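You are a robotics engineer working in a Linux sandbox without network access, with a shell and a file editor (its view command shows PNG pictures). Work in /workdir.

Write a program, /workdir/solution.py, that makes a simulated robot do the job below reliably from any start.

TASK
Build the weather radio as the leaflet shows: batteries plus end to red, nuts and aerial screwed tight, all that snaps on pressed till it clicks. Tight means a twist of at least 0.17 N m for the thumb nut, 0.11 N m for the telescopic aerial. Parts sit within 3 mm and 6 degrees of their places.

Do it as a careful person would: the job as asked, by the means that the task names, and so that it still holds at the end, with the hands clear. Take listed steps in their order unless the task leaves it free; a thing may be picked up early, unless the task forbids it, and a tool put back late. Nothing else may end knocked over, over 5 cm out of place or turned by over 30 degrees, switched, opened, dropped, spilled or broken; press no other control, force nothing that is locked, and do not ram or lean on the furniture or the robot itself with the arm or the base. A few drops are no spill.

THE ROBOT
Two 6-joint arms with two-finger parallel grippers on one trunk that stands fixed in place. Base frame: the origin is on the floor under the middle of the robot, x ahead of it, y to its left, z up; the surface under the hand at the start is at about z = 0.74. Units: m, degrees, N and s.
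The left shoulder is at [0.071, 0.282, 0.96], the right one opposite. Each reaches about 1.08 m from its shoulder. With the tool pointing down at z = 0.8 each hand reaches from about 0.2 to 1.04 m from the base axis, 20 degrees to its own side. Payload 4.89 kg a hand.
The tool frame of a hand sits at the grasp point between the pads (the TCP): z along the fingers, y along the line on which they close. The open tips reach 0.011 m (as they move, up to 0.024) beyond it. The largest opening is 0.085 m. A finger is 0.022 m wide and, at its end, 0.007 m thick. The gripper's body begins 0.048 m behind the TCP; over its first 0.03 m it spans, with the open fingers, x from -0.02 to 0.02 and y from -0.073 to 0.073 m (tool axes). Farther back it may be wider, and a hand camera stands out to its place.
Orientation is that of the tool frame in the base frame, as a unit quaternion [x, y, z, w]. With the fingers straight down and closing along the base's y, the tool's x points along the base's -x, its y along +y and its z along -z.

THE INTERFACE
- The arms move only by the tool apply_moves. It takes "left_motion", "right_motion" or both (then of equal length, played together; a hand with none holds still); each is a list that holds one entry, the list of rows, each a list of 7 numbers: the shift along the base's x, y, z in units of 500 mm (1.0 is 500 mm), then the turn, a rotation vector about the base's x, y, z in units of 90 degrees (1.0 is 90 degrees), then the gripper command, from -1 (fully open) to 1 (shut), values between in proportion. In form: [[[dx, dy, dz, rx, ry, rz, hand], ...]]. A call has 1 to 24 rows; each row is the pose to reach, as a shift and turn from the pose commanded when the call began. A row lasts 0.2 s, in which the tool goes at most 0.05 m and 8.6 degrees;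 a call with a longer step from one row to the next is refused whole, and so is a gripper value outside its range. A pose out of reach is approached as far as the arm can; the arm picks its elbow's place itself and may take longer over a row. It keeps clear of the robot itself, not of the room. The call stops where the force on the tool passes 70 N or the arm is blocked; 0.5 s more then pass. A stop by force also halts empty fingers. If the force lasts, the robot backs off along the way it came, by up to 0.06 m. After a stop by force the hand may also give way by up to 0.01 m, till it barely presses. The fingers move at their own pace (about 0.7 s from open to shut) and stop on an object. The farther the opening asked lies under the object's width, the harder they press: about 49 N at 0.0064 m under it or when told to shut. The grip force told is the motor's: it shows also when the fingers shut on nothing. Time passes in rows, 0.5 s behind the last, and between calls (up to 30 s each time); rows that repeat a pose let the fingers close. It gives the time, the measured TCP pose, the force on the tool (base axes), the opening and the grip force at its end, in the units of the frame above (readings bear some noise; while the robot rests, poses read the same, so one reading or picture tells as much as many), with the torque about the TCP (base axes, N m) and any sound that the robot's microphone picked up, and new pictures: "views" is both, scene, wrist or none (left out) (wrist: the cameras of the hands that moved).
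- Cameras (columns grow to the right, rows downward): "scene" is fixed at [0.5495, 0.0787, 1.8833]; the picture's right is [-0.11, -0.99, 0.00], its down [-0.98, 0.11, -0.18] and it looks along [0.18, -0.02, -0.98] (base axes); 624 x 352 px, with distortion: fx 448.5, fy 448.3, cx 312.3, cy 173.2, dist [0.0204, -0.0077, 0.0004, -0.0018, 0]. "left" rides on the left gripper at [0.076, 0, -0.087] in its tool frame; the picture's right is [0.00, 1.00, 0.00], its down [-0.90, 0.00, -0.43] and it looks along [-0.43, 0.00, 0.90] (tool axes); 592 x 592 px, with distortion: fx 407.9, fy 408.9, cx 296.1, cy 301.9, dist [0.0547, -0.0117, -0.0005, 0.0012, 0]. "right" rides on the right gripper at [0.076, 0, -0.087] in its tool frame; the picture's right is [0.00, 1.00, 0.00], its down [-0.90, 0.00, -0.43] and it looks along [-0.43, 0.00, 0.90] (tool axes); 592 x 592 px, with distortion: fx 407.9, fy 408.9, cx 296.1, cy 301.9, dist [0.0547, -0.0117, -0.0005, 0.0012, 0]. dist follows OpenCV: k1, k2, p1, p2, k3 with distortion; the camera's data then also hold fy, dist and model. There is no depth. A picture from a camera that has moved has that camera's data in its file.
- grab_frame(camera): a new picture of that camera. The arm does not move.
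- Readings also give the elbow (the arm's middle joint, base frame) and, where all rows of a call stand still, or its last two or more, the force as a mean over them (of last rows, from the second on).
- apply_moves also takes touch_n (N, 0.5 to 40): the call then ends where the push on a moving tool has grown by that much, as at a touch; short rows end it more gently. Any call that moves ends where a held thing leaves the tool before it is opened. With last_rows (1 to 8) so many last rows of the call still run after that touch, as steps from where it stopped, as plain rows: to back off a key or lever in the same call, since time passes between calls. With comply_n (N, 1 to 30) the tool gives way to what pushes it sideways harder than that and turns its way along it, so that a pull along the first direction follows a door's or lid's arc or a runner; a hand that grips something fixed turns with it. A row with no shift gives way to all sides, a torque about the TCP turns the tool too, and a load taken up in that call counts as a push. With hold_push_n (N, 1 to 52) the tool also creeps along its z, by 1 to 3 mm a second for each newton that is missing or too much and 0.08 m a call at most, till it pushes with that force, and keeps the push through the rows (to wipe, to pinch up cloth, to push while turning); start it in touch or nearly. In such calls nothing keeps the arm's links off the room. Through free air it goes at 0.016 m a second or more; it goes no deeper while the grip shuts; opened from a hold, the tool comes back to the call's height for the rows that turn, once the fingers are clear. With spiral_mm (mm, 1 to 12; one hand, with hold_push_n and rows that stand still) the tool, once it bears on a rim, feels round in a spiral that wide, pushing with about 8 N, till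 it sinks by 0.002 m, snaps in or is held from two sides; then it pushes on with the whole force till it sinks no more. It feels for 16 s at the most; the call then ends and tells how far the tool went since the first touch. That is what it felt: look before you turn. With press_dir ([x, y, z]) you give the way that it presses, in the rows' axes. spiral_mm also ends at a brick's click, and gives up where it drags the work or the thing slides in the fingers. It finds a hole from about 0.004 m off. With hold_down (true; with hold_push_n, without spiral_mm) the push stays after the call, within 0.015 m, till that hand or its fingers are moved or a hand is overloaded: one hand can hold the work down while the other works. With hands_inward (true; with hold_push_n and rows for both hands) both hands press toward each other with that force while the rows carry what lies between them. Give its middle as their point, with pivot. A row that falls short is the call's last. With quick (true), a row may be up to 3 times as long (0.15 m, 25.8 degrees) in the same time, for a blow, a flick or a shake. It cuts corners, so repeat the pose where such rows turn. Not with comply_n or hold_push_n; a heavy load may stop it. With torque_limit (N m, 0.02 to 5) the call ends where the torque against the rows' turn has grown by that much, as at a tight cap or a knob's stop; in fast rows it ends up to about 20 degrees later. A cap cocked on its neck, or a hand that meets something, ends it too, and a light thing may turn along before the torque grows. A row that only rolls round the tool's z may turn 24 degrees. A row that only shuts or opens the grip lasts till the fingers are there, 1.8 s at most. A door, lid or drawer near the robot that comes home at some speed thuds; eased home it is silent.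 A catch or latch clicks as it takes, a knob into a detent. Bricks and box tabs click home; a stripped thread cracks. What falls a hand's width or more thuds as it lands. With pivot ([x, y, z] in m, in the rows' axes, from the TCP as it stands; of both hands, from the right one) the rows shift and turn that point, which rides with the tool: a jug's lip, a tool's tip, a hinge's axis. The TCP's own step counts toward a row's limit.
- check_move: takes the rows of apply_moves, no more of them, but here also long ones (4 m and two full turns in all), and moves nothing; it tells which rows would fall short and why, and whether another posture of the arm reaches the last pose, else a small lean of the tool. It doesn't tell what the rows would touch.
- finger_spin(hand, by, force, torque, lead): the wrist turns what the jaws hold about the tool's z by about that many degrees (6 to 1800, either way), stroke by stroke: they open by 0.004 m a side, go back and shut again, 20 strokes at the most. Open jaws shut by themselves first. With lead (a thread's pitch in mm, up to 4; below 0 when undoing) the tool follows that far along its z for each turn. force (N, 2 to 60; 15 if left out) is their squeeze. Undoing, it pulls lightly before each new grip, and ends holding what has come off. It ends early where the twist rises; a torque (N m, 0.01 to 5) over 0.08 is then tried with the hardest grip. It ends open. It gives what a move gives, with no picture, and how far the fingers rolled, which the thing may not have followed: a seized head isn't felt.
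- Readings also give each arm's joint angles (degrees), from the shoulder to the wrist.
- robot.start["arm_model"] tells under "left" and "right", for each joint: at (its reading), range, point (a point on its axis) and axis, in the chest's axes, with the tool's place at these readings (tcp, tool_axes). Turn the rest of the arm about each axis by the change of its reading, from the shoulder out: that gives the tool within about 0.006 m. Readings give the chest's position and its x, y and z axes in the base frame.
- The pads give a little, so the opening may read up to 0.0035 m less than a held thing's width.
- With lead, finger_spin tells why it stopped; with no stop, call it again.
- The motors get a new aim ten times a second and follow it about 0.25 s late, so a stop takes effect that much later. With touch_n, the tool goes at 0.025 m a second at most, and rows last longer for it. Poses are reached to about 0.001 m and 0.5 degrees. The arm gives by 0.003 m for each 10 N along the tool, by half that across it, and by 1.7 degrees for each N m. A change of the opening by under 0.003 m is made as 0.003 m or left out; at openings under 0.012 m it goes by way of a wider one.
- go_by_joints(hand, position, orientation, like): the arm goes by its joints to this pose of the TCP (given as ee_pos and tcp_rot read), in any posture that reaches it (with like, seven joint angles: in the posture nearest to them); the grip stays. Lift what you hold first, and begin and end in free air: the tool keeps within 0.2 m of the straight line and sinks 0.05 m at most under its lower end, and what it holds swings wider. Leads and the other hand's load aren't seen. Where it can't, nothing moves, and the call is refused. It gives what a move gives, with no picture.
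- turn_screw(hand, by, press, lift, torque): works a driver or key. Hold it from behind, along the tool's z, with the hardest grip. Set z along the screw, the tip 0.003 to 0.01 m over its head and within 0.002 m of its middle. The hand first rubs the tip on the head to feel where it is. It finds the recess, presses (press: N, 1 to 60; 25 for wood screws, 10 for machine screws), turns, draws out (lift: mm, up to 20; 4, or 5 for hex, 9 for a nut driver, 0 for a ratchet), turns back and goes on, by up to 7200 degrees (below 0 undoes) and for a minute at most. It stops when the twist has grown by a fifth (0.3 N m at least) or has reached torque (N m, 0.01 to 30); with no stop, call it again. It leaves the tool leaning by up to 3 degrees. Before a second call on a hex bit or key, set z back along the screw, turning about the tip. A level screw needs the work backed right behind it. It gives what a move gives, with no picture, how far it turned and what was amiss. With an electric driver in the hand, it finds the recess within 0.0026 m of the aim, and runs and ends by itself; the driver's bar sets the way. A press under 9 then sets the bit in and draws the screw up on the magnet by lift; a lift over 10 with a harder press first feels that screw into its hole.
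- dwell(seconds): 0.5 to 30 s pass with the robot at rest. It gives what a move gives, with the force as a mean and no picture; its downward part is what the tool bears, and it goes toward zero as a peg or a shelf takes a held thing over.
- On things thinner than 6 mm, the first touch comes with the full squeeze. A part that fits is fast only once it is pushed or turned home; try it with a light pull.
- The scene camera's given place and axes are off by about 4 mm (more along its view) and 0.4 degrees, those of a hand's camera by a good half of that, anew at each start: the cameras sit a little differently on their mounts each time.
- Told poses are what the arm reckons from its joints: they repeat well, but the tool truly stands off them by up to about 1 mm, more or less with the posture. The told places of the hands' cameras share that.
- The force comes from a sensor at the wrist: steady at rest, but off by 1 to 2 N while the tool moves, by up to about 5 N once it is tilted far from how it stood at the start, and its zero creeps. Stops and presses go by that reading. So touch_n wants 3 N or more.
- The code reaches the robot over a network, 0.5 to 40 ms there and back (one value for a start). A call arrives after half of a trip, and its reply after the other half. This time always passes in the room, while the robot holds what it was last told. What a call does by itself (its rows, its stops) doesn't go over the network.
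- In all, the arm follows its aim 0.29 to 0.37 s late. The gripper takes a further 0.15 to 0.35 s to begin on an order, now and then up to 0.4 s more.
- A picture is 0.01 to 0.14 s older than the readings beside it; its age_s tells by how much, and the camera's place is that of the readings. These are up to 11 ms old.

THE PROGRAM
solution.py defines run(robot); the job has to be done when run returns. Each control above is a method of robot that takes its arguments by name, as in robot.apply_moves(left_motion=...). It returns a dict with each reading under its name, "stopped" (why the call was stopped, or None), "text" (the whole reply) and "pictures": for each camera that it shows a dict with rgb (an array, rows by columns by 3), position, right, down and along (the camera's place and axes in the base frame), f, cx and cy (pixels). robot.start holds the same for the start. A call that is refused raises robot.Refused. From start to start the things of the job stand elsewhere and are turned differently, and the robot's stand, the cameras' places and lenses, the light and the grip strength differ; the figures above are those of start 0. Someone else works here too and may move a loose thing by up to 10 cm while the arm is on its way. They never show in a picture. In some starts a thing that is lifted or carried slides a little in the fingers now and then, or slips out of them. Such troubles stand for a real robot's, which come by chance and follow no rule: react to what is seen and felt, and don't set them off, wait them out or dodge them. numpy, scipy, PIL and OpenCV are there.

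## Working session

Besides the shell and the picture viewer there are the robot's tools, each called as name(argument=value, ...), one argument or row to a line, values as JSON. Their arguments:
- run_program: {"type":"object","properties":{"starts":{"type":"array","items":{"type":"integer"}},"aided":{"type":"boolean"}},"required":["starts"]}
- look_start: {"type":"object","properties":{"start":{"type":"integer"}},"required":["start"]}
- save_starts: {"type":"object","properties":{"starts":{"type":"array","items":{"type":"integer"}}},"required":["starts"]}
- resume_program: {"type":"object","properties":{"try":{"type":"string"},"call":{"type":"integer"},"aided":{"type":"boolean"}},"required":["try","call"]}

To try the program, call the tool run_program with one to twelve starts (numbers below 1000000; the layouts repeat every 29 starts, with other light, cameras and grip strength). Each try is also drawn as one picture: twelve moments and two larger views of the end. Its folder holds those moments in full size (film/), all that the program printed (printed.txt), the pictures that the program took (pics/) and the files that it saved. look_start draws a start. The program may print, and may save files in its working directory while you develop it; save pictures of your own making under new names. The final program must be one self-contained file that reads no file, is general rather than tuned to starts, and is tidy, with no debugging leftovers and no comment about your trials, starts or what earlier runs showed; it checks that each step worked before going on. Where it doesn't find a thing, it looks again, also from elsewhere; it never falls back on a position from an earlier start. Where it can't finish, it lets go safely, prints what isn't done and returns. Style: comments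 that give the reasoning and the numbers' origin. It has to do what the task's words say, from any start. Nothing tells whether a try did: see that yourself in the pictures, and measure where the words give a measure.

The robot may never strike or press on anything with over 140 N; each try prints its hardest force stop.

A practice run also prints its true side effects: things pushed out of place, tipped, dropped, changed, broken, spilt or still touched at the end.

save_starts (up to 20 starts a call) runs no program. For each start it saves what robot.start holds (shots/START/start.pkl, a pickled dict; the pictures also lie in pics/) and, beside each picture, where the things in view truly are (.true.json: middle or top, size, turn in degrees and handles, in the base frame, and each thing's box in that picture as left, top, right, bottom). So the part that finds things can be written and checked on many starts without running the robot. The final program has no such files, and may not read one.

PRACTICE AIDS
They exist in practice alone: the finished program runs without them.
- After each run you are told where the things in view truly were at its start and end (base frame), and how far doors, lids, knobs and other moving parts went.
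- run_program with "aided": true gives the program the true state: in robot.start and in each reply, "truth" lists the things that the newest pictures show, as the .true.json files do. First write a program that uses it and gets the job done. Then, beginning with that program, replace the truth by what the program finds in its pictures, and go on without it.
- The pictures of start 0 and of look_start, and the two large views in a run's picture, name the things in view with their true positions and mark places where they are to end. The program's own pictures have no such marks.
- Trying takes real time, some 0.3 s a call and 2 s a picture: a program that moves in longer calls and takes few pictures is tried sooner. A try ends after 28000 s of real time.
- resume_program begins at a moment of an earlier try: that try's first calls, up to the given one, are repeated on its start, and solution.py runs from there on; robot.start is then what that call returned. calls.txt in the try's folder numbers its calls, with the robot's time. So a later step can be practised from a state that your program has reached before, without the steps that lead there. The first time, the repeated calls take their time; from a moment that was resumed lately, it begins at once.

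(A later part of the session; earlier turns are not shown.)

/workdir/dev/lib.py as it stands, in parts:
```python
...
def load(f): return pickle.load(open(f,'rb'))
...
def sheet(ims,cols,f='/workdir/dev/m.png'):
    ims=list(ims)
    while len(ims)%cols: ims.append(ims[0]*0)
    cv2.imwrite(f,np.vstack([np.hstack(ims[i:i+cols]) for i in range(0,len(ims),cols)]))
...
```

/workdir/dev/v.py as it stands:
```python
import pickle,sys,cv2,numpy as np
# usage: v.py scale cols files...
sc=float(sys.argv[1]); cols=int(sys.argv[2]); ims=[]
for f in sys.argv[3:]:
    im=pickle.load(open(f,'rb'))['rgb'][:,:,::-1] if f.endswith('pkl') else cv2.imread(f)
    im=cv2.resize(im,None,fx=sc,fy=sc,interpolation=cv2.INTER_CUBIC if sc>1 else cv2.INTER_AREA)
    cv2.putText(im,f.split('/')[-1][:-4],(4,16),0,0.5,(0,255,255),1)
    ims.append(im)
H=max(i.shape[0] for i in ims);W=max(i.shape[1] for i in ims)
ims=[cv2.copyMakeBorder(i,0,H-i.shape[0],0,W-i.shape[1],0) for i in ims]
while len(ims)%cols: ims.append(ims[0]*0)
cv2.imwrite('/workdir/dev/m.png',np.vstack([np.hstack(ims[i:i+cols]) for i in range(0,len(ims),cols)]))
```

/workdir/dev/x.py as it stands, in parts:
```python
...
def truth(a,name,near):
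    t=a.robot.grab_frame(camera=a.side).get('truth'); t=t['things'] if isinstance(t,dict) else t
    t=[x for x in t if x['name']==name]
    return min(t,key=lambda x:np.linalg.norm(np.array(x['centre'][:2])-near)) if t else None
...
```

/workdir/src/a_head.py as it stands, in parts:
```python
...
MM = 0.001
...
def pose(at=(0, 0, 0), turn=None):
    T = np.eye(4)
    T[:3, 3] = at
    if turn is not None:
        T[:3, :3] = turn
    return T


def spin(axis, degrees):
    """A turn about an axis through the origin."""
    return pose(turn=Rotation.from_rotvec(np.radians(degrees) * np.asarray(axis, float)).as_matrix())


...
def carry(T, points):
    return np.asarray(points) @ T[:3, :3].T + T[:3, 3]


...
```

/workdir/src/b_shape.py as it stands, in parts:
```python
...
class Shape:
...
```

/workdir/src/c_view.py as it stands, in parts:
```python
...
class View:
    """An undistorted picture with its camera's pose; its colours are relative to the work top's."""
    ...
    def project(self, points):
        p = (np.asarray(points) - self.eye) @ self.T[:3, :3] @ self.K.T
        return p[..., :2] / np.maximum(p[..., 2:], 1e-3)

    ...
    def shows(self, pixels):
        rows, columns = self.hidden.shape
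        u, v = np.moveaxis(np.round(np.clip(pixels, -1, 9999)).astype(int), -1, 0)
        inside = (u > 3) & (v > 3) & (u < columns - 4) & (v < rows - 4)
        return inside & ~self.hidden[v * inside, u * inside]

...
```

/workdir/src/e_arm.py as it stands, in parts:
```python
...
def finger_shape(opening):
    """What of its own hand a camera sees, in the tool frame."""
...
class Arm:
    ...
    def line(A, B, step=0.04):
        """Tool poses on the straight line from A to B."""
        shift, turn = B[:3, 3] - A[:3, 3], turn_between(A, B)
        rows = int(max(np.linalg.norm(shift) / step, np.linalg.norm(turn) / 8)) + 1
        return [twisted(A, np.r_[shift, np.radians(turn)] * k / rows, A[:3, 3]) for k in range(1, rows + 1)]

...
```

View /workdir/dev/m.png

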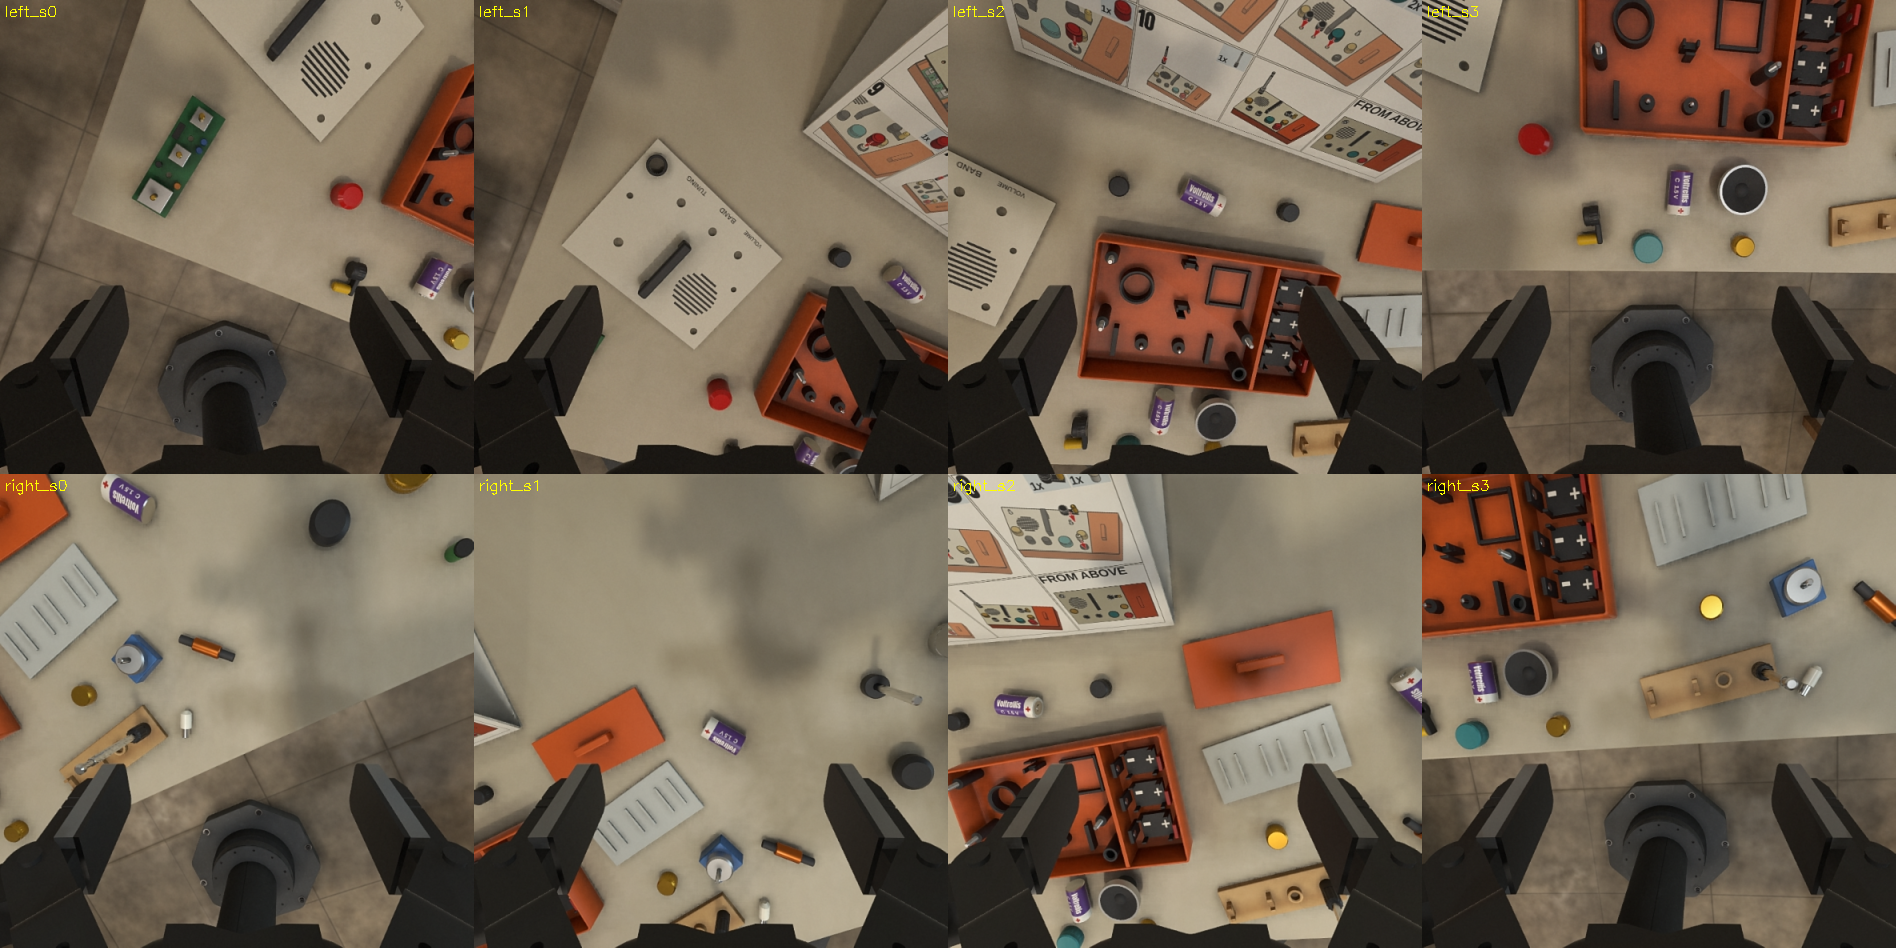

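run_program(
  starts=[53,54,55,56,57],
  aided=true,
)

```text
start 53: the program ran to its end; ended at 46 s after 30 calls; force stops 0; side effects: none; picture: runs/018_start53/film.png
truly, at the start (base frame, m): radio chassis middle [0.815, -0.005, 0.769], turned -90.0 degrees; loudspeaker middle [0.73, -0.424, 0.756], turned -35.0 degrees; dynamo middle [0.816, -0.454, 0.766], turned 59.0 degrees; tuner board middle [0.737, 0.222, 0.76], turned -96.0 degrees; radio panel middle [0.885, 0.297, 0.754], turned -82.0 degrees; ferrite rod middle [0.708, -0.096, 0.748], turned -78.0 degrees; radio battery middle [0.94, 0.04, 0.753], turned -95.0 degrees; radio battery middle [0.848, -0.279, 0.758], turned 1.0 degrees; radio battery middle [0.777, -0.213, 0.753], turned 80.0 degrees; battery lid middle [1.043, -0.316, 0.752], turned 3.0 degrees; thumb nut middle [0.675, 0.253, 0.748], turned 26.0 degrees; thumb nut middle [0.652, -0.431, 0.748], turned -111.0 degrees; telescopic aerial middle [0.667, -0.346, 0.815], turned -103.0 degrees; small knob middle [0.674, 0.141, 0.749], turned -90.0 degrees; small knob middle [0.979, -0.146, 0.749], turned 105.0 degrees; tuning knob middle [0.656, 0.034, 0.749], turned -126.0 degrees
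truly, at the end (base frame, m): radio chassis middle [0.815, -0.005, 0.769], turned -90.0 degrees; loudspeaker middle [0.73, -0.424, 0.756], turned -35.0 degrees; dynamo middle [0.816, -0.454, 0.766], turned 59.0 degrees; tuner board middle [0.737, 0.222, 0.76], turned -96.0 degrees; radio panel middle [0.885, 0.297, 0.754], turned -82.0 degrees; ferrite rod middle [0.708, -0.096, 0.748], turned -78.0 degrees; radio battery middle [0.94, 0.04, 0.753], turned -95.0 degrees; radio battery middle [0.848, -0.279, 0.758], turned 1.0 degrees; radio battery middle [0.777, -0.213, 0.753], turned 80.0 degrees; battery lid middle [1.043, -0.316, 0.752], turned 3.0 degrees; thumb nut middle [0.652, -0.431, 0.748], turned -111.0 degrees; telescopic aerial middle [0.667, -0.346, 0.815], turned -103.0 degrees; small knob middle [0.979, -0.146, 0.749], turned 105.0 degrees; tuning knob middle [0.656, 0.034, 0.749], turned -126.0 degrees; alert lamp middle [0.756, -0.317, 0.747], turned -80.0 degrees; lamp dome middle [0.693, 0.093, 0.753], turned 79.0 degrees

start 54: the program ran to its end; ended at 48 s after 30 calls; force stops 0; side effects: none; picture: runs/018_start54/film.png
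truly, at the start (base frame, m): radio chassis middle [0.825, 0.094, 0.769], turned 3.0 degrees; loudspeaker middle [0.907, -0.299, 0.756], turned -51.0 degrees; dynamo middle [0.615, 0.053, 0.766], turned -57.0 degrees; tuner board middle [0.724, 0.474, 0.76], turned -15.0 degrees; radio panel middle [0.92, 0.354, 0.754], turned 96.0 degrees; ferrite rod middle [0.689, -0.182, 0.748], turned -91.0 degrees; radio battery middle [0.73, -0.049, 0.753], turned 56.0 degrees; radio battery middle [0.814, -0.286, 0.753], turned 8.0 degrees; radio battery middle [1.031, -0.195, 0.753], turned 162.0 degrees; battery lid middle [0.945, -0.165, 0.752], turned 0.0 degrees; thumb nut middle [0.921, -0.048, 0.748], turned 79.0 degrees; thumb nut middle [0.705, -0.041, 0.748], turned 135.0 degrees; telescopic aerial middle [0.63, -0.263, 0.815], turned -91.0 degrees; small knob middle [0.773, 0.214, 0.749], turned -46.0 degrees; small knob middle [0.626, 0.282, 0.749], turned 159.0 degrees; tuning knob middle [0.641, 0.159, 0.749], turned 103.0 degrees
truly, at the end (base frame, m): radio chassis middle [0.825, 0.094, 0.769], turned 3.0 degrees; loudspeaker middle [0.907, -0.299, 0.756], turned -51.0 degrees; dynamo middle [0.615, 0.053, 0.766], turned -57.0 degrees; tuner board middle [0.724, 0.474, 0.76], turned -15.0 degrees; radio panel middle [0.92, 0.354, 0.754], turned 96.0 degrees; radio battery middle [0.73, -0.049, 0.753], turned 56.0 degrees; radio battery middle [0.814, -0.286, 0.753], turned 8.0 degrees; radio battery middle [1.031, -0.195, 0.753], turned 162.0 degrees; battery lid middle [0.945, -0.165, 0.752], turned 0.0 degrees; thumb nut middle [0.921, -0.048, 0.748], turned 79.0 degrees; thumb nut middle [0.705, -0.041, 0.748], turned 135.0 degrees; small knob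 middle [0.773, 0.214, 0.749], turned -46.0 degrees; small knob middle [0.626, 0.282, 0.749], turned 159.0 degrees; tuning knob middle [0.641, 0.159, 0.749], turned 103.0 degrees; winding crank middle [0.697, 0.252, 0.749], turned -83.0 degrees; alert lamp middle [0.704, -0.105, 0.747], turned 85.0 degrees

start 55: the program ran to its end; ended at 46 s after 30 calls; force stops 0; side effects: none; picture: runs/018_start55/film.png
truly, at the start (base frame, m): radio chassis middle [0.81, -0.005, 0.769], turned -88.0 degrees; loudspeaker middle [0.73, -0.2, 0.756], turned -160.0 degrees; dynamo middle [0.802, -0.455, 0.766], turned 154.0 degrees; tuner board middle [0.708, 0.353, 0.76], turned -94.0 degrees; radio panel middle [0.869, 0.326, 0.754], turned -100.0 degrees; ferrite rod middle [0.756, -0.318, 0.748], turned 10.0 degrees; radio battery middle [0.941, 0.011, 0.753], turned -94.0 degrees; radio battery middle [0.811, -0.227, 0.758], turned 99.0 degrees; radio battery middle [0.937, -0.064, 0.753], turned -6.0 degrees; battery lid middle [0.952, -0.256, 0.752], turned -178.0 degrees; thumb nut middle [0.667, -0.02, 0.748], turned 72.0 degrees; thumb nut middle [0.999, -0.068, 0.748], turned 96.0 degrees; telescopic aerial middle [0.632, -0.285, 0.815], turned -95.0 degrees; small knob middle [0.933, 0.124, 0.749], turned -153.0 degrees; small knob middle [0.683, 0.048, 0.749], turned -54.0 degrees; tuning knob middle [0.687, 0.124, 0.749], turned 156.0 degrees
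truly, at the end (base frame, m): radio chassis middle [0.81, -0.005, 0.769], turned -88.0 degrees; loudspeaker middle [0.73, -0.2, 0.756], turned -160.0 degrees; dynamo middle [0.802, -0.455, 0.766], turned 154.0 degrees; tuner board middle [0.708, 0.353, 0.76], turned -94.0 degrees; radio panel middle [0.869, 0.326, 0.754], turned -100.0 degrees; radio battery middle [0.941, 0.011, 0.753], turned -94.0 degrees; radio battery middle [0.811, -0.227, 0.758], turned 99.0 degrees; radio battery middle [0.937, -0.064, 0.753], turned -6.0 degrees; battery lid middle [0.952, -0.256, 0.752], turned -178.0 degrees; thumb nut middle [0.667, -0.02, 0.748], turned 72.0 degrees; thumb nut middle [0.999, -0.068, 0.748], turned 96.0 degrees; telescopic aerial middle [0.632, -0.285, 0.815], turned -95.0 degrees; small knob middle [0.933, 0.124, 0.749], turned -153.0 degrees; small knob middle [0.683, 0.048, 0.749], turned -54.0 degrees; tuning knob middle [0.687, 0.124, 0.749], turned 156.0 degrees; winding crank middle [0.611, 0.197, 0.749], turned -116.0 degrees

start 56: the program ran to its end; ended at 46 s after 30 calls; force stops 0; side effects: none; picture: runs/018_start56/film.png
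truly, at the start (base frame, m): radio chassis middle [0.849, 0.078, 0.769], turned -179.0 degrees; loudspeaker middle [0.637, -0.006, 0.756], turned -32.0 degrees; dynamo middle [0.848, -0.415, 0.766], turned -88.0 degrees; tuner board middle [0.683, 0.242, 0.76], turned -97.0 degrees; radio panel middle [0.878, 0.315, 0.754], turned -93.0 degrees; ferrite rod middle [0.914, -0.288, 0.748], turned 66.0 degrees; radio battery middle [0.704, -0.215, 0.753], turned -97.0 degrees; radio battery middle [0.981, -0.163, 0.753], turned -84.0 degrees; radio battery middle [0.792, -0.139, 0.754], turned 105.0 degrees; battery lid middle [1.018, -0.297, 0.752], turned 25.0 degrees; thumb nut middle [0.776, -0.36, 0.748], turned -86.0 degrees; thumb nut middle [0.678, -0.147, 0.748], turned 60.0 degrees; telescopic aerial middle [0.631, -0.338, 0.815], turned -86.0 degrees; small knob middle [0.705, -0.046, 0.749], turned -55.0 degrees; small knob middle [0.62, 0.228, 0.749], turned 159.0 degrees; tuning knob middle [0.835, -0.055, 0.749], turned 69.0 degrees
truly, at the end (base frame, m): radio chassis middle [0.849, 0.078, 0.769], turned -179.0 degrees; loudspeaker middle [0.637, -0.006, 0.756], turned -32.0 degrees; dynamo middle [0.848, -0.415, 0.766], turned -88.0 degrees; tuner board middle [0.683, 0.242, 0.76], turned -97.0 degrees; radio panel middle [0.878, 0.315, 0.754], turned -93.0 degrees; ferrite rod middle [0.914, -0.288, 0.748], turned 66.0 degrees; radio battery middle [0.704, -0.215, 0.753], turned -97.0 degrees; radio battery middle [0.981, -0.163, 0.753], turned -84.0 degrees; radio battery middle [0.792, -0.139, 0.754], turned 105.0 degrees; battery lid middle [1.018, -0.297, 0.752], turned 25.0 degrees; thumb nut middle [0.776, -0.36, 0.748], turned -86.0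 degrees; thumb nut middle [0.678, -0.147, 0.748], turned 60.0 degrees; telescopic aerial middle [0.631, -0.338, 0.815], turned -86.0 degrees; small knob middle [0.705, -0.046, 0.749], turned -55.0 degrees; small knob middle [0.62, 0.228, 0.749], turned 159.0 degrees; tuning knob middle [0.835, -0.055, 0.749], turned 69.0 degrees

start 57: the program ran to its end; ended at 48 s after 30 calls; force stops 0; side effects: none; picture: runs/018_start57/film.png
truly, at the start (base frame, m): radio chassis middle [0.855, 0.051, 0.769], turned -95.0 degrees; loudspeaker middle [1.031, -0.095, 0.756], turned -18.0 degrees; dynamo middle [0.716, -0.1, 0.766], turned 23.0 degrees; tuner board middle [0.851, 0.434, 0.76], turned -9.0 degrees; radio panel middle [0.929, 0.3, 0.754], turned 1.0 degrees; ferrite rod middle [0.665, -0.329, 0.748], turned 4.0 degrees; radio battery middle [0.87, -0.349, 0.753], turned -49.0 degrees; radio battery middle [0.742, -0.348, 0.753], turned -60.0 degrees; radio battery middle [0.812, -0.146, 0.753], turned 93.0 degrees; battery lid middle [1.085, -0.265, 0.752], turned 4.0 degrees; thumb nut middle [1.061, 0.111, 0.748], turned 139.0 degrees; thumb nut middle [0.697, 0.026, 0.748], turned 156.0 degrees; telescopic aerial middle [0.698, -0.278, 0.815], turned -90.0 degrees; small knob middle [0.691, 0.213, 0.749], turned -158.0 degrees; small knob middle [0.769, 0.31, 0.749], turned 138.0 degrees; tuning knob middle [0.641, -0.007, 0.749], turned -131.0 degrees
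truly, at the end (base frame, m): radio chassis middle [0.855, 0.051, 0.769], turned -95.0 degrees; loudspeaker middle [1.031, -0.095, 0.756], turned -18.0 degrees; dynamo middle [0.716, -0.1, 0.766], turned 23.0 degrees; tuner board middle [0.851, 0.434, 0.76], turned -9.0 degrees; radio panel middle [0.929, 0.3, 0.754], turned 1.0 degrees; ferrite rod middle [0.665, -0.329, 0.748], turned 4.0 degrees; radio battery middle [0.87, -0.349, 0.753], turned -49.0 degrees; radio battery middle [0.742, -0.348, 0.753], turned -60.0 degrees; radio battery middle [0.812, -0.146, 0.753], turned 93.0 degrees; battery lid middle [1.085, -0.265, 0.752], turned 4.0 degrees; thumb nut middle [1.061, 0.111, 0.748], turned 139.0 degrees; thumb nut middle [0.697, 0.026, 0.748], turned 156.0 degrees; telescopic aerial middle [0.698, -0.278, 0.815], turned -90.0 degrees; small knob middle [0.691, 0.213, 0.749], turned -158.0 degrees; small knob middle [0.769, 0.31, 0.749], turned 138.0 degrees; tuning knob middle [0.641, -0.007, 0.749], turned -131.0 degrees
```

```bash
cd /workdir && python dev/v.py 0.53 6 runs/016_start30/{left,right}_s{0,1,2,3}.pkl runs/016_start30/{left,right}_c{0,1}.pkl runs/017_start42/{left,right}_s{0,1,2,3}.pkl runs/017_start42/{left,right}_c{0,2}.pkl; python - <<'E'
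import pickle
d=pickle.load(open('/workdir/runs/016_start29/right_s0.pkl','rb'))
for t in d['truth']: print(t)
print({k:v for k,v in d.items() if k not in('rgb','truth')})
s=pickle.load(open('/workdir/runs/016_start29/start.pkl','rb')); print(s.keys())
E
```

```text
{'name': 'radio chassis', 'centre': [0.815, 0.045, 0.769], 'size': [0.28, 0.16, 0.058], 'yaw': -90.0, 'tilt': 0, 'foot_top_z': [0.74, 0.798]}
{'name': 'loudspeaker', 'centre': [0.684, 0.011, 0.756], 'size': [0.054, 0.054, 0.033], 'yaw': -25.0, 'tilt': 0, 'foot_top_z': [0.74, 0.773]}
{'name': 'dynamo', 'centre': [0.741, -0.285, 0.766], 'size': [0.04, 0.04, 0.053], 'yaw': 19.0, 'tilt': 0, 'foot_top_z': [0.74, 0.793]}
{'name': 'tuner board', 'centre': [0.684, 0.426, 0.76], 'size': [0.128, 0.042, 0.041], 'yaw': 171.0, 'tilt': 0, 'foot_top_z': [0.74, 0.781]}
{'name': 'radio panel', 'centre': [0.875, 0.357, 0.754], 'size': [0.203, 0.16, 0.028], 'yaw': 72.0, 'tilt': 0, 'foot_top_z': [0.74, 0.768]}
{'name': 'ferrite rod', 'centre': [0.714, -0.365, 0.748], 'size': [0.066, 0.016, 0.016], 'yaw': 44.0, 'tilt': 0, 'foot_top_z': [0.74, 0.756]}
{'name': 'radio battery', 'centre': [0.953, 0.077, 0.753], 'size': [0.05, 0.026, 0.026], 'yaw': -106.0, 'tilt': 0, 'foot_top_z': [0.74, 0.766]}
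{'name': 'radio battery', 'centre': [0.677, 0.078, 0.753], 'size': [0.05, 0.026, 0.026], 'yaw': 178.0, 'tilt': 0, 'foot_top_z': [0.74, 0.766]}
{'name': 'radio battery', 'centre': [0.884, -0.364, 0.753], 'size': [0.05, 0.026, 0.026], 'yaw': 33.0, 'tilt': 6, 'foot_top_z': [0.739, 0.767]}
{'name': 'battery lid', 'centre': [0.945, -0.215, 0.752], 'size': [0.075, 0.16, 0.024], 'yaw': 0.0, 'tilt': 0, 'foot_top_z': [0.74, 0.764]}
{'name': 'thumb nut', 'centre': [0.616, -0.004, 0.748], 'size': [0.025, 0.025, 0.016], 'yaw': -154.0, 'tilt': 0, 'foot_top_z': [0.74, 0.756]}
{'name': 'thumb nut', 'centre': [0.734, -0.2, 0.748], 'size': [0.025, 0.025, 0.016], 'yaw': 36.0, 'tilt': 0, 'foot_top_z': [0.74, 0.756]}
{'name': 'telescopic aerial', 'centre': [0.664, -0.248, 0.815], 'size': [0.018, 0.018, 0.134], 'yaw': -80.0, 'tilt': 0, 'foot_top_z': [0.748, 0.882]}
{'name': 'small knob', 'centre': [0.954, -0.028, 0.749], 'size': [0.022, 0.022, 0.017], 'yaw': -105.0, 'tilt': 0, 'foot_top_z': [0.74, 0.757]}
{'name': 'small knob', 'centre': [0.95, 0.171, 0.749], 'size': [0.022, 0.022, 0.017], 'yaw': -15.0, 'tilt': 0, 'foot_top_z': [0.74, 0.757]}
{'name': 'tuning knob', 'centre': [0.612, 0.112, 0.749], 'size': [0.034, 0.034, 0.017], 'yaw': 38.0, 'tilt': 0, 'foot_top_z': [0.74, 0.757]}
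{'position': array([ 0.6786, -0.4448,  1.1165]), 'right': array([-0.4516, -0.8822, -0.1338]), 'down': array([-0.8823,  0.419 ,  0.2147]), 'along': array([-0.1334,  0.215 , -0.9675]), 'f': 407.9, 'cx': 296.1, 'cy': 301.9, 'fy': 408.9, 'dist': array([ 0.0547, -0.0117, -0.0005,  0.0012,  0.    ]), 'model': 'radial', 'age_s': 0.05, 'T': array([[ 0.85357782, -0.45192413,  0.25917076,  0.6381    ],
       [-0.47142043, -0.88178046,  0.01503314, -0.4078    ],
       [ 0.22173787, -0.13501035, -0.96571451,  1.0159    ],
       [ 0.        ,  0.        ,  0.        ,  1.        ]]), 'opening': 0.0851, 'side': 'right'}
dict_keys(['stopped', 'text', 'time_s', 'left_ee_pos', 'left_tcp_rot', 'left_force', 'left_wrist_torque', 'left_grip_width', 'left_grasp_force', 'left_joint angles', 'left_elbow', 'right_ee_pos', 'right_tcp_rot', 'right_force', 'right_wrist_torque', 'right_grip_width', 'right_grasp_force', 'right_joint angles', 'right_elbow', 'chest position', 'chest axes', 'truth', 'pictures', 'arm_model'])
```

View /workdir/dev/m.png

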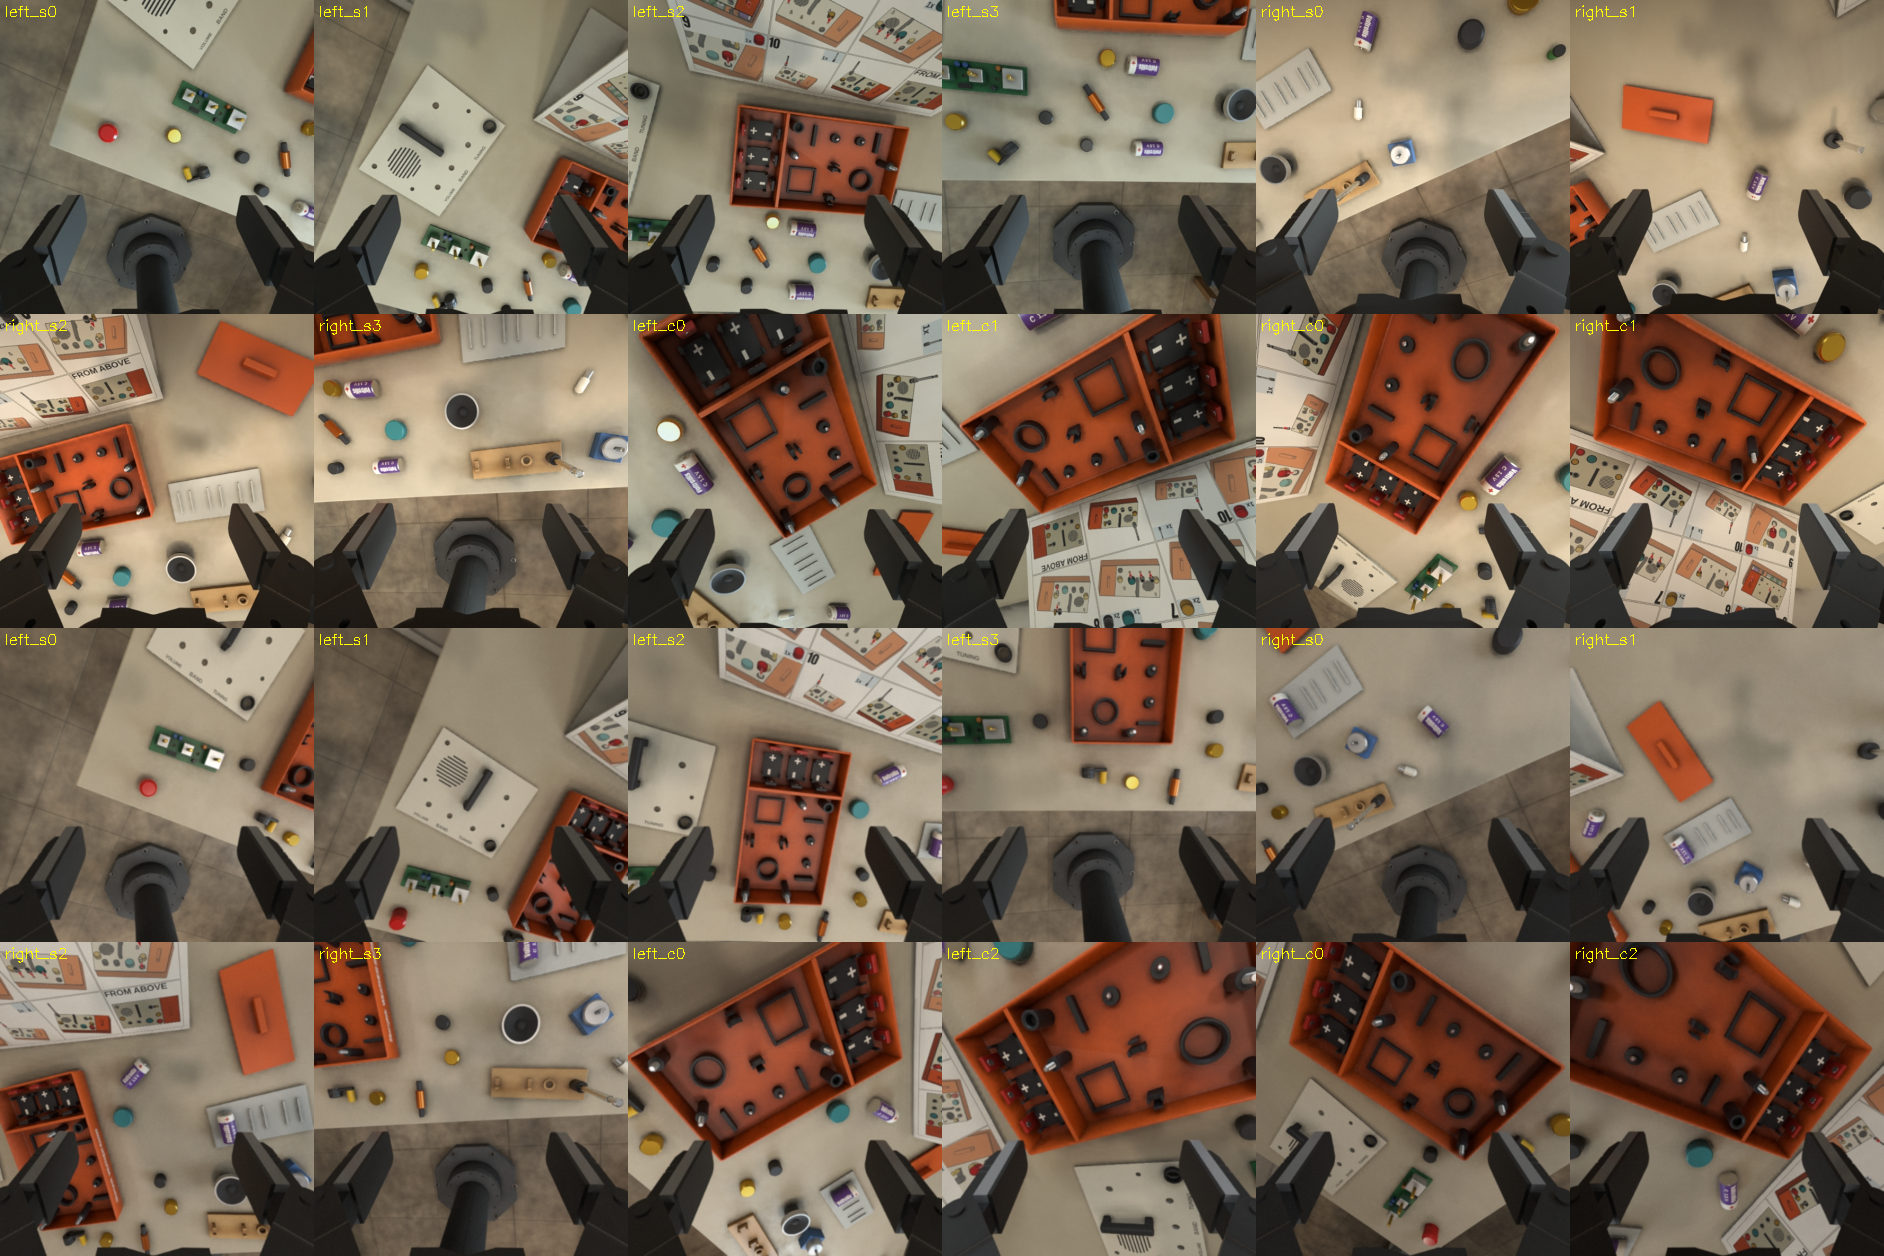

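```bash
cd /workdir && cat > dev/data.py <<'E'
import glob,pickle,numpy as np
def rundir(l): return glob.glob(f'/workdir/runs/01[678]_start{l+29}')[0]
def truths(l):
    out=[]
    d=rundir(l)
    for f in sorted(glob.glob(d+'/*.pkl')):
        for t in pickle.load(open(f,'rb'))['truth']:
            if not any(o['name']==t['name'] and np.linalg.norm(np.subtract(o['centre'],t['centre']))<0.02 for o in out): out.append(t)
    return out
if __name__=='__main__':
    from collections import Counter
    T={l:truths(l) for l in range(29)}
    pickle.dump(T,open('/workdir/dev/truth.pkl','wb'))
    for l in T: print(l,len(T[l]),[k for k,n in {'radio battery':3,'thumb nut':2,'small knob':2,'alert lamp':1,'lamp dome':1,'winding crank':1,'parts rest':1,'battery rest':1,'radio leaflet':1}.items() if Counter(t['name'] for t in T[l])[k]!=n],[ (t['name'],t['tilt'],t['centre'][2]) for t in T[l] if t['tilt'] and t['name'] not in('winding crank','alert lamp','radio leaflet')])
    seen={}
    for l in T:
        for t in T[l]: seen.setdefault(t['name'],[]).append(t)
    for k,v in seen.items(): print(k,len(v),v[0]['size'],np.min([t['centre'] for t in v],0),np.max([t['centre'] for t in v],0),sorted({t['tilt'] for t in v}))
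E
python dev/data.py
```

```text
0 16 ['alert lamp', 'lamp dome', 'winding crank', 'parts rest', 'battery rest', 'radio leaflet'] [('radio battery', 6, 0.753)]
1 16 ['alert lamp', 'lamp dome', 'winding crank', 'parts rest', 'battery rest', 'radio leaflet'] []
2 16 ['alert lamp', 'lamp dome', 'winding crank', 'parts rest', 'battery rest', 'radio leaflet'] []
3 16 ['alert lamp', 'lamp dome', 'winding crank', 'parts rest', 'battery rest', 'radio leaflet'] []
4 17 ['alert lamp', 'lamp dome', 'parts rest', 'battery rest', 'radio leaflet'] []
5 16 ['alert lamp', 'lamp dome', 'winding crank', 'parts rest', 'battery rest', 'radio leaflet'] []
6 16 ['alert lamp', 'lamp dome', 'winding crank', 'parts rest', 'battery rest', 'radio leaflet'] []
7 16 ['alert lamp', 'lamp dome', 'winding crank', 'parts rest', 'battery rest', 'radio leaflet'] [('radio battery', 3, 0.758)]
8 16 ['alert lamp', 'lamp dome', 'winding crank', 'parts rest', 'battery rest', 'radio leaflet'] [('radio battery', 101, 0.753), ('radio battery', 135, 0.755)]
9 16 ['alert lamp', 'lamp dome', 'winding crank', 'parts rest', 'battery rest', 'radio leaflet'] [('radio battery', 103, 0.753), ('radio battery', 3, 0.758)]
10 16 ['alert lamp', 'lamp dome', 'winding crank', 'parts rest', 'battery rest', 'radio leaflet'] [('radio battery', 122, 0.753)]
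11 17 ['alert lamp', 'lamp dome', 'parts rest', 'battery rest', 'radio leaflet'] [('ferrite rod', 56, 0.748), ('radio battery', 15, 0.755)]
12 17 ['alert lamp', 'lamp dome', 'parts rest', 'battery rest', 'radio leaflet'] []
13 16 ['alert lamp', 'lamp dome', 'winding crank', 'parts rest', 'battery rest', 'radio leaflet'] [('radio battery', 3, 0.758)]
14 16 ['alert lamp', 'lamp dome', 'winding crank', 'parts rest', 'battery rest', 'radio leaflet'] []
15 16 ['alert lamp', 'lamp dome', 'winding crank', 'parts rest', 'battery rest', 'radio leaflet'] []
16 17 ['alert lamp', 'lamp dome', 'parts rest', 'battery rest', 'radio leaflet'] [('ferrite rod', 12, 0.754)]
17 16 ['alert lamp', 'lamp dome', 'winding crank', 'parts rest', 'battery rest', 'radio leaflet'] [('radio battery', 115, 0.753)]
18 16 ['alert lamp', 'lamp dome', 'winding crank', 'parts rest', 'battery rest', 'radio leaflet'] [('radio battery', 12, 0.753)]
19 16 ['alert lamp', 'lamp dome', 'winding crank', 'parts rest', 'battery rest', 'radio leaflet'] [('radio battery', 3, 0.758)]
20 16 ['alert lamp', 'lamp dome', 'winding crank', 'parts rest', 'battery rest', 'radio leaflet'] []
21 16 ['alert lamp', 'lamp dome', 'winding crank', 'parts rest', 'battery rest', 'radio leaflet'] []
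22 17 ['alert lamp', 'lamp dome', 'parts rest', 'battery rest', 'radio leaflet'] []
23 17 ['alert lamp', 'lamp dome', 'parts rest', 'battery rest', 'radio leaflet'] []
24 16 ['alert lamp', 'lamp dome', 'winding crank', 'parts rest', 'battery rest', 'radio leaflet'] [('radio battery', 3, 0.758)]
25 16 ['alert lamp', 'lamp dome', 'winding crank', 'parts rest', 'battery rest', 'radio leaflet'] [('radio battery', 79, 0.753)]
26 16 ['alert lamp', 'lamp dome', 'winding crank', 'parts rest', 'battery rest', 'radio leaflet'] [('radio battery', 11, 0.758)]
27 16 ['alert lamp', 'lamp dome', 'winding crank', 'parts rest', 'battery rest', 'radio leaflet'] [('ferrite rod', 151, 0.748), ('radio battery', 14, 0.754)]
28 16 ['alert lamp', 'lamp dome', 'winding crank', 'parts rest', 'battery rest', 'radio leaflet'] []
radio chassis 29 [0.28, 0.16, 0.058] [ 0.788 -0.12   0.769] [0.939 0.095 0.769] [0]
loudspeaker 29 [0.054, 0.054, 0.033] [ 0.608 -0.5    0.756] [1.031 0.011 0.756] [0]
dynamo 29 [0.04, 0.04, 0.053] [ 0.615 -0.532  0.766] [0.96  0.053 0.766] [0]
tuner board 29 [0.128, 0.042, 0.041] [ 0.62  -0.021  0.76 ] [0.957 0.474 0.76 ] [0]
radio panel 29 [0.203, 0.16, 0.028] [0.789 0.235 0.754] [0.957 0.411 0.754] [0]
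ferrite rod 29 [0.066, 0.016, 0.016] [ 0.597 -0.495  0.748] [0.914 0.108 0.754] [0, 12, 56, 151]
radio battery 87 [0.05, 0.026, 0.026] [ 0.64  -0.541  0.753] [1.078 0.212 0.758] [0, 3, 6, 11, 12, 14, 15, 79, 101, 103, 115, 122, 135]
battery lid 29 [0.075, 0.16, 0.024] [ 0.945 -0.439  0.752] [ 1.099 -0.034  0.752] [0]
thumb nut 58 [0.025, 0.025, 0.016] [ 0.599 -0.477  0.748] [1.061 0.34  0.748] [0]
telescopic aerial 29 [0.018, 0.018, 0.134] [ 0.626 -0.427  0.815] [ 0.758 -0.201  0.815] [0]
small knob 58 [0.022, 0.022, 0.017] [ 0.613 -0.255  0.749] [1.028 0.385 0.749] [0]
tuning knob 29 [0.034, 0.034, 0.017] [ 0.612 -0.195  0.749] [0.898 0.256 0.749] [0]
winding crank 6 [0.044, 0.022, 0.028] [ 0.638 -0.043  0.749] [0.948 0.424 0.749] [90]
```

```bash
cd /workdir && cat > dev/s1.py <<'E'
import sys; sys.path.insert(0,'/workdir/dev')
from lib import *
from data import *
import time
def finger_mask(v,T,opening):
    sh=Shape(*finger_shape(opening),spacing=50); m=np.zeros(v.hidden.shape,np.uint8)
    for c,h in zip(sh.centre,sh.half):
        px=v.project(carry(T,c+(h+0.0015)*np.array(list(itertools.product((-1,1),repeat=3)))))
        cv2.fillConvexPoly(m,cv2.convexHull(np.int32(np.clip(px,-3000,3000))),1)
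    return m>0
def bare(v,top):
    log=np.log(cv2.GaussianBlur(v.rgb,(0,0),1.2)+8)-np.log(top+8).astype(np.float32)
    C=np.float32([[1/3,1/3,1/3],[1,-1,0],[.5,.5,-1]])
    c=log@C.T
    g=np.sqrt(sum((cv2.Sobel(c,cv2.CV_32F,a,b)**2).sum(2) for a,b in((0,1),(1,0))))/8
    like=(c[...,0]>-0.65)&(c[...,0]<0.3)&(np.abs(c[...,1])<0.12)&(np.abs(c[...,2])<0.2)
    return g,like
ims=[]
for l in map(int,sys.argv[1:]):
  for side in('left','right'):
    P=[load(f'{rundir(l)}/{side}_s{k}.pkl') for k in range(4)]; V=[View(p) for p in P]
    for v,p in zip(V,P): v.hidden|=finger_mask(v,p['T'],p['opening'])
    grid=np.array([(x,y,.74) for x in np.arange(.65,1,.01) for y in np.arange(-.55,.45,.01)])
    top=np.median(np.vstack([v.rgb[tuple(np.int32(px[v.shows(px)]).T[::-1])] for v in V for px in [v.project(grid)]]),0); print(l,side,top)
    for v in V[:3]:
        g,like=bare(v,top); print(np.percentile(g[like],[25,50,75]))
        ims.append(np.dstack([np.clip(g/0.03,0,1)*255,np.clip(g/0.03,0,1)*255,np.where(like&~v.hidden,np.clip(g/0.03,0,1)*255,140)]).astype(np.uint8))
sheet([cv2.resize(i,None,fx=.55,fy=.55,interpolation=cv2.INTER_AREA) for i in ims],6)
E
python dev/s1.py 0 1 13 5
```

```text
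0 left [142.85352  118.28125   97.578125]
[0.00389819 0.00710987 0.01367218]
[0.00315163 0.00519311 0.01225397]
[0.00401008 0.00717551 0.03198963]
0 right [152.125   136.06152 114.21387]
[0.00303191 0.00562421 0.01126978]
[0.00227081 0.00354458 0.00682671]
[0.00285628 0.00534745 0.01901024]
1 left [154.75   146.5586 124.7168]
[0.00287265 0.00567029 0.01121507]
[0.0024313  0.00469364 0.01254871]
[0.00257971 0.00526228 0.02665428]
1 right [184.38867 163.04297 134.05908]
[0.00272995 0.00460766 0.00946524]
[0.00245176 0.00370742 0.00678118]
[0.00302944 0.00588696 0.02109237]
13 left [153.17188 133.6875  111.74219]
[0.00376035 0.00696491 0.01238797]
[0.00288473 0.00533257 0.01154779]
[0.00304818 0.00548878 0.02367009]
13 right [146.09375 131.84375 113.7207 ]
[0.00320879 0.00537859 0.01157098]
[0.00282701 0.00399766 0.00707813]
[0.00368391 0.00682526 0.02410897]
5 left [156.8623  140.44824 121.48584]
[0.00272877 0.00589946 0.01147639]
[0.00224975 0.00404067 0.01032414]
[0.002245   0.00409864 0.01596365]
5 right [145.56543  123.453125 103.79199 ]
[0.00354913 0.00607152 0.01253261]
[0.00339087 0.00483208 0.00798231]
[0.00369319 0.00642995 0.01948001]
```

View /workdir/dev/m.png

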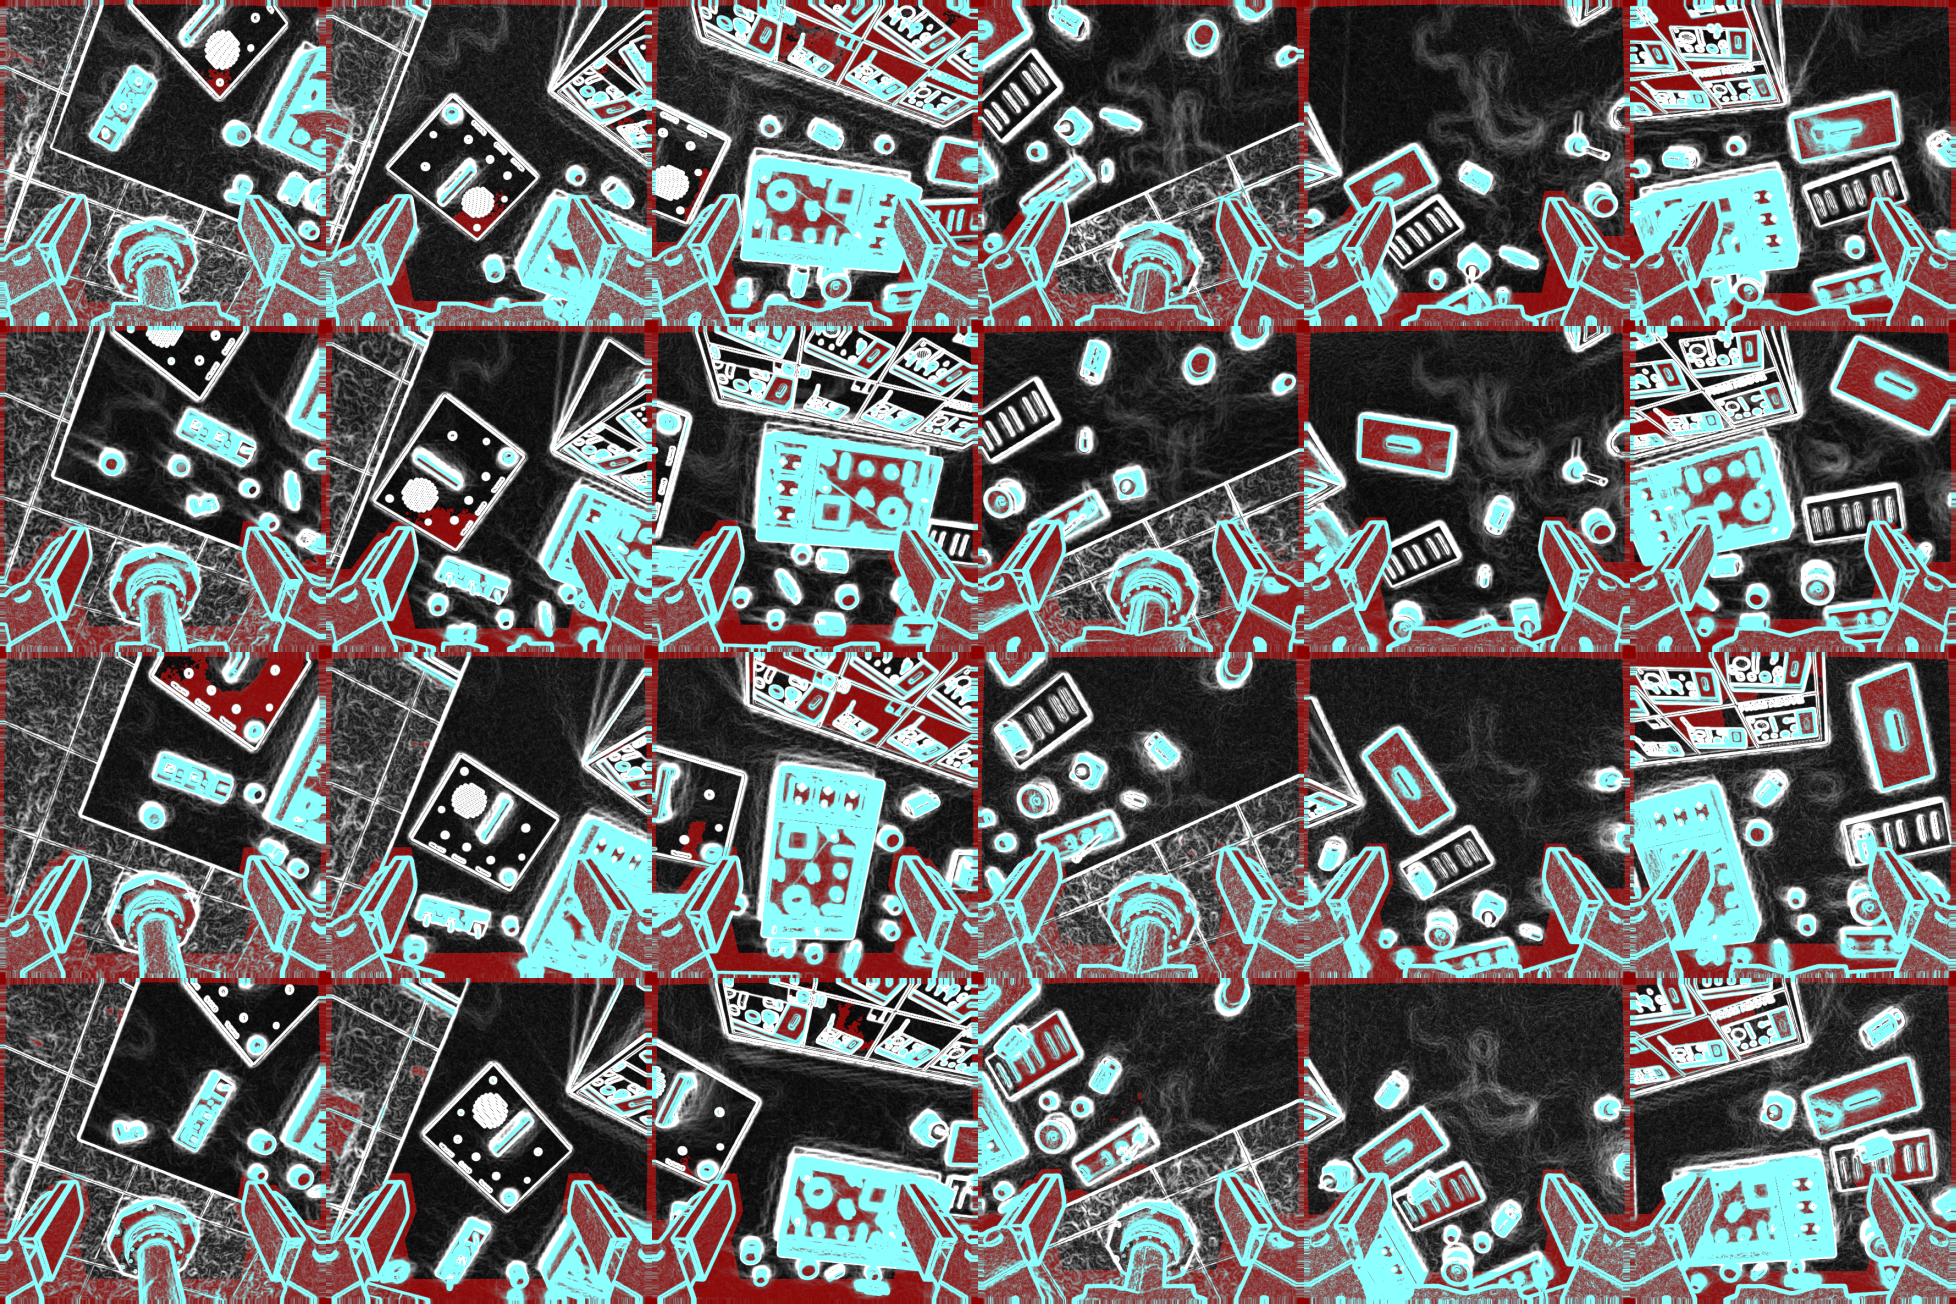

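```bash
cd /workdir && python - <<'E'
import glob,json,collections
seen=collections.defaultdict(list)
for f in glob.glob('shots/*/pics/*.true.json'):
    d=json.load(open(f)); d=d['things'] if isinstance(d,dict) else d
    for t in d: seen[t['name']].append((f.split('/')[1],t))
for k,v in seen.items():
    if k.startswith(('parts','battery rest','radio leaf','alert','lamp')) or len({s for s,t in v})<29: print(k,len({s for s,t in v}),{a:b for a,b in v[0][1].items() if a!='name'})
E
cat > dev/s2.py <<'E'
from lib import *
from data import *
ims=[]
for l,f,c,yw in [(0,'right_s3',(.664,-.198),-80),(0,'right_s0',(.664,-.198),-80),(13,'right_s3',(.641,-.252),-96),(1,'right_s3',(.70,-.25),-90),(0,'right_s2',(.83,-.22),-80),(0,'right_s0',(.83,-.22),-80)]:
    v=View(load(f'{rundir(l)}/{f}.pkl'))
    g=np.mgrid[-55:55:.25,-110:110:.25]; P=np.c_[g[1].ravel()*MM,-g[0].ravel()*MM,0*g[0].ravel()]
    px=v.project(carry(pose((*c,.748 if c[0]<.8 else .743))@spin(Z,yw),P)).reshape(*g[0].shape,2).astype(np.float32)
    im=cv2.remap(v.rgb,px,None,cv2.INTER_CUBIC).clip(0,255).astype(np.uint8)[...,::-1].copy()
    for k in range(-100,101,20): cv2.putText(im,str(k),(440+4*k-8,20),0,.4,(0,255,255)); cv2.line(im,(440+4*k,24),(440+4*k,34),(0,255,255))
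    for k in range(-40,41,20): cv2.putText(im,str(k),(14,224-4*k),0,.4,(0,255,255)); cv2.line(im,(0,220-4*k),(10,220-4*k),(0,255,255))
    ims.append(im)
sheet(ims,2)
E
cd dev && python s2.py
```

```text
(no output)
```

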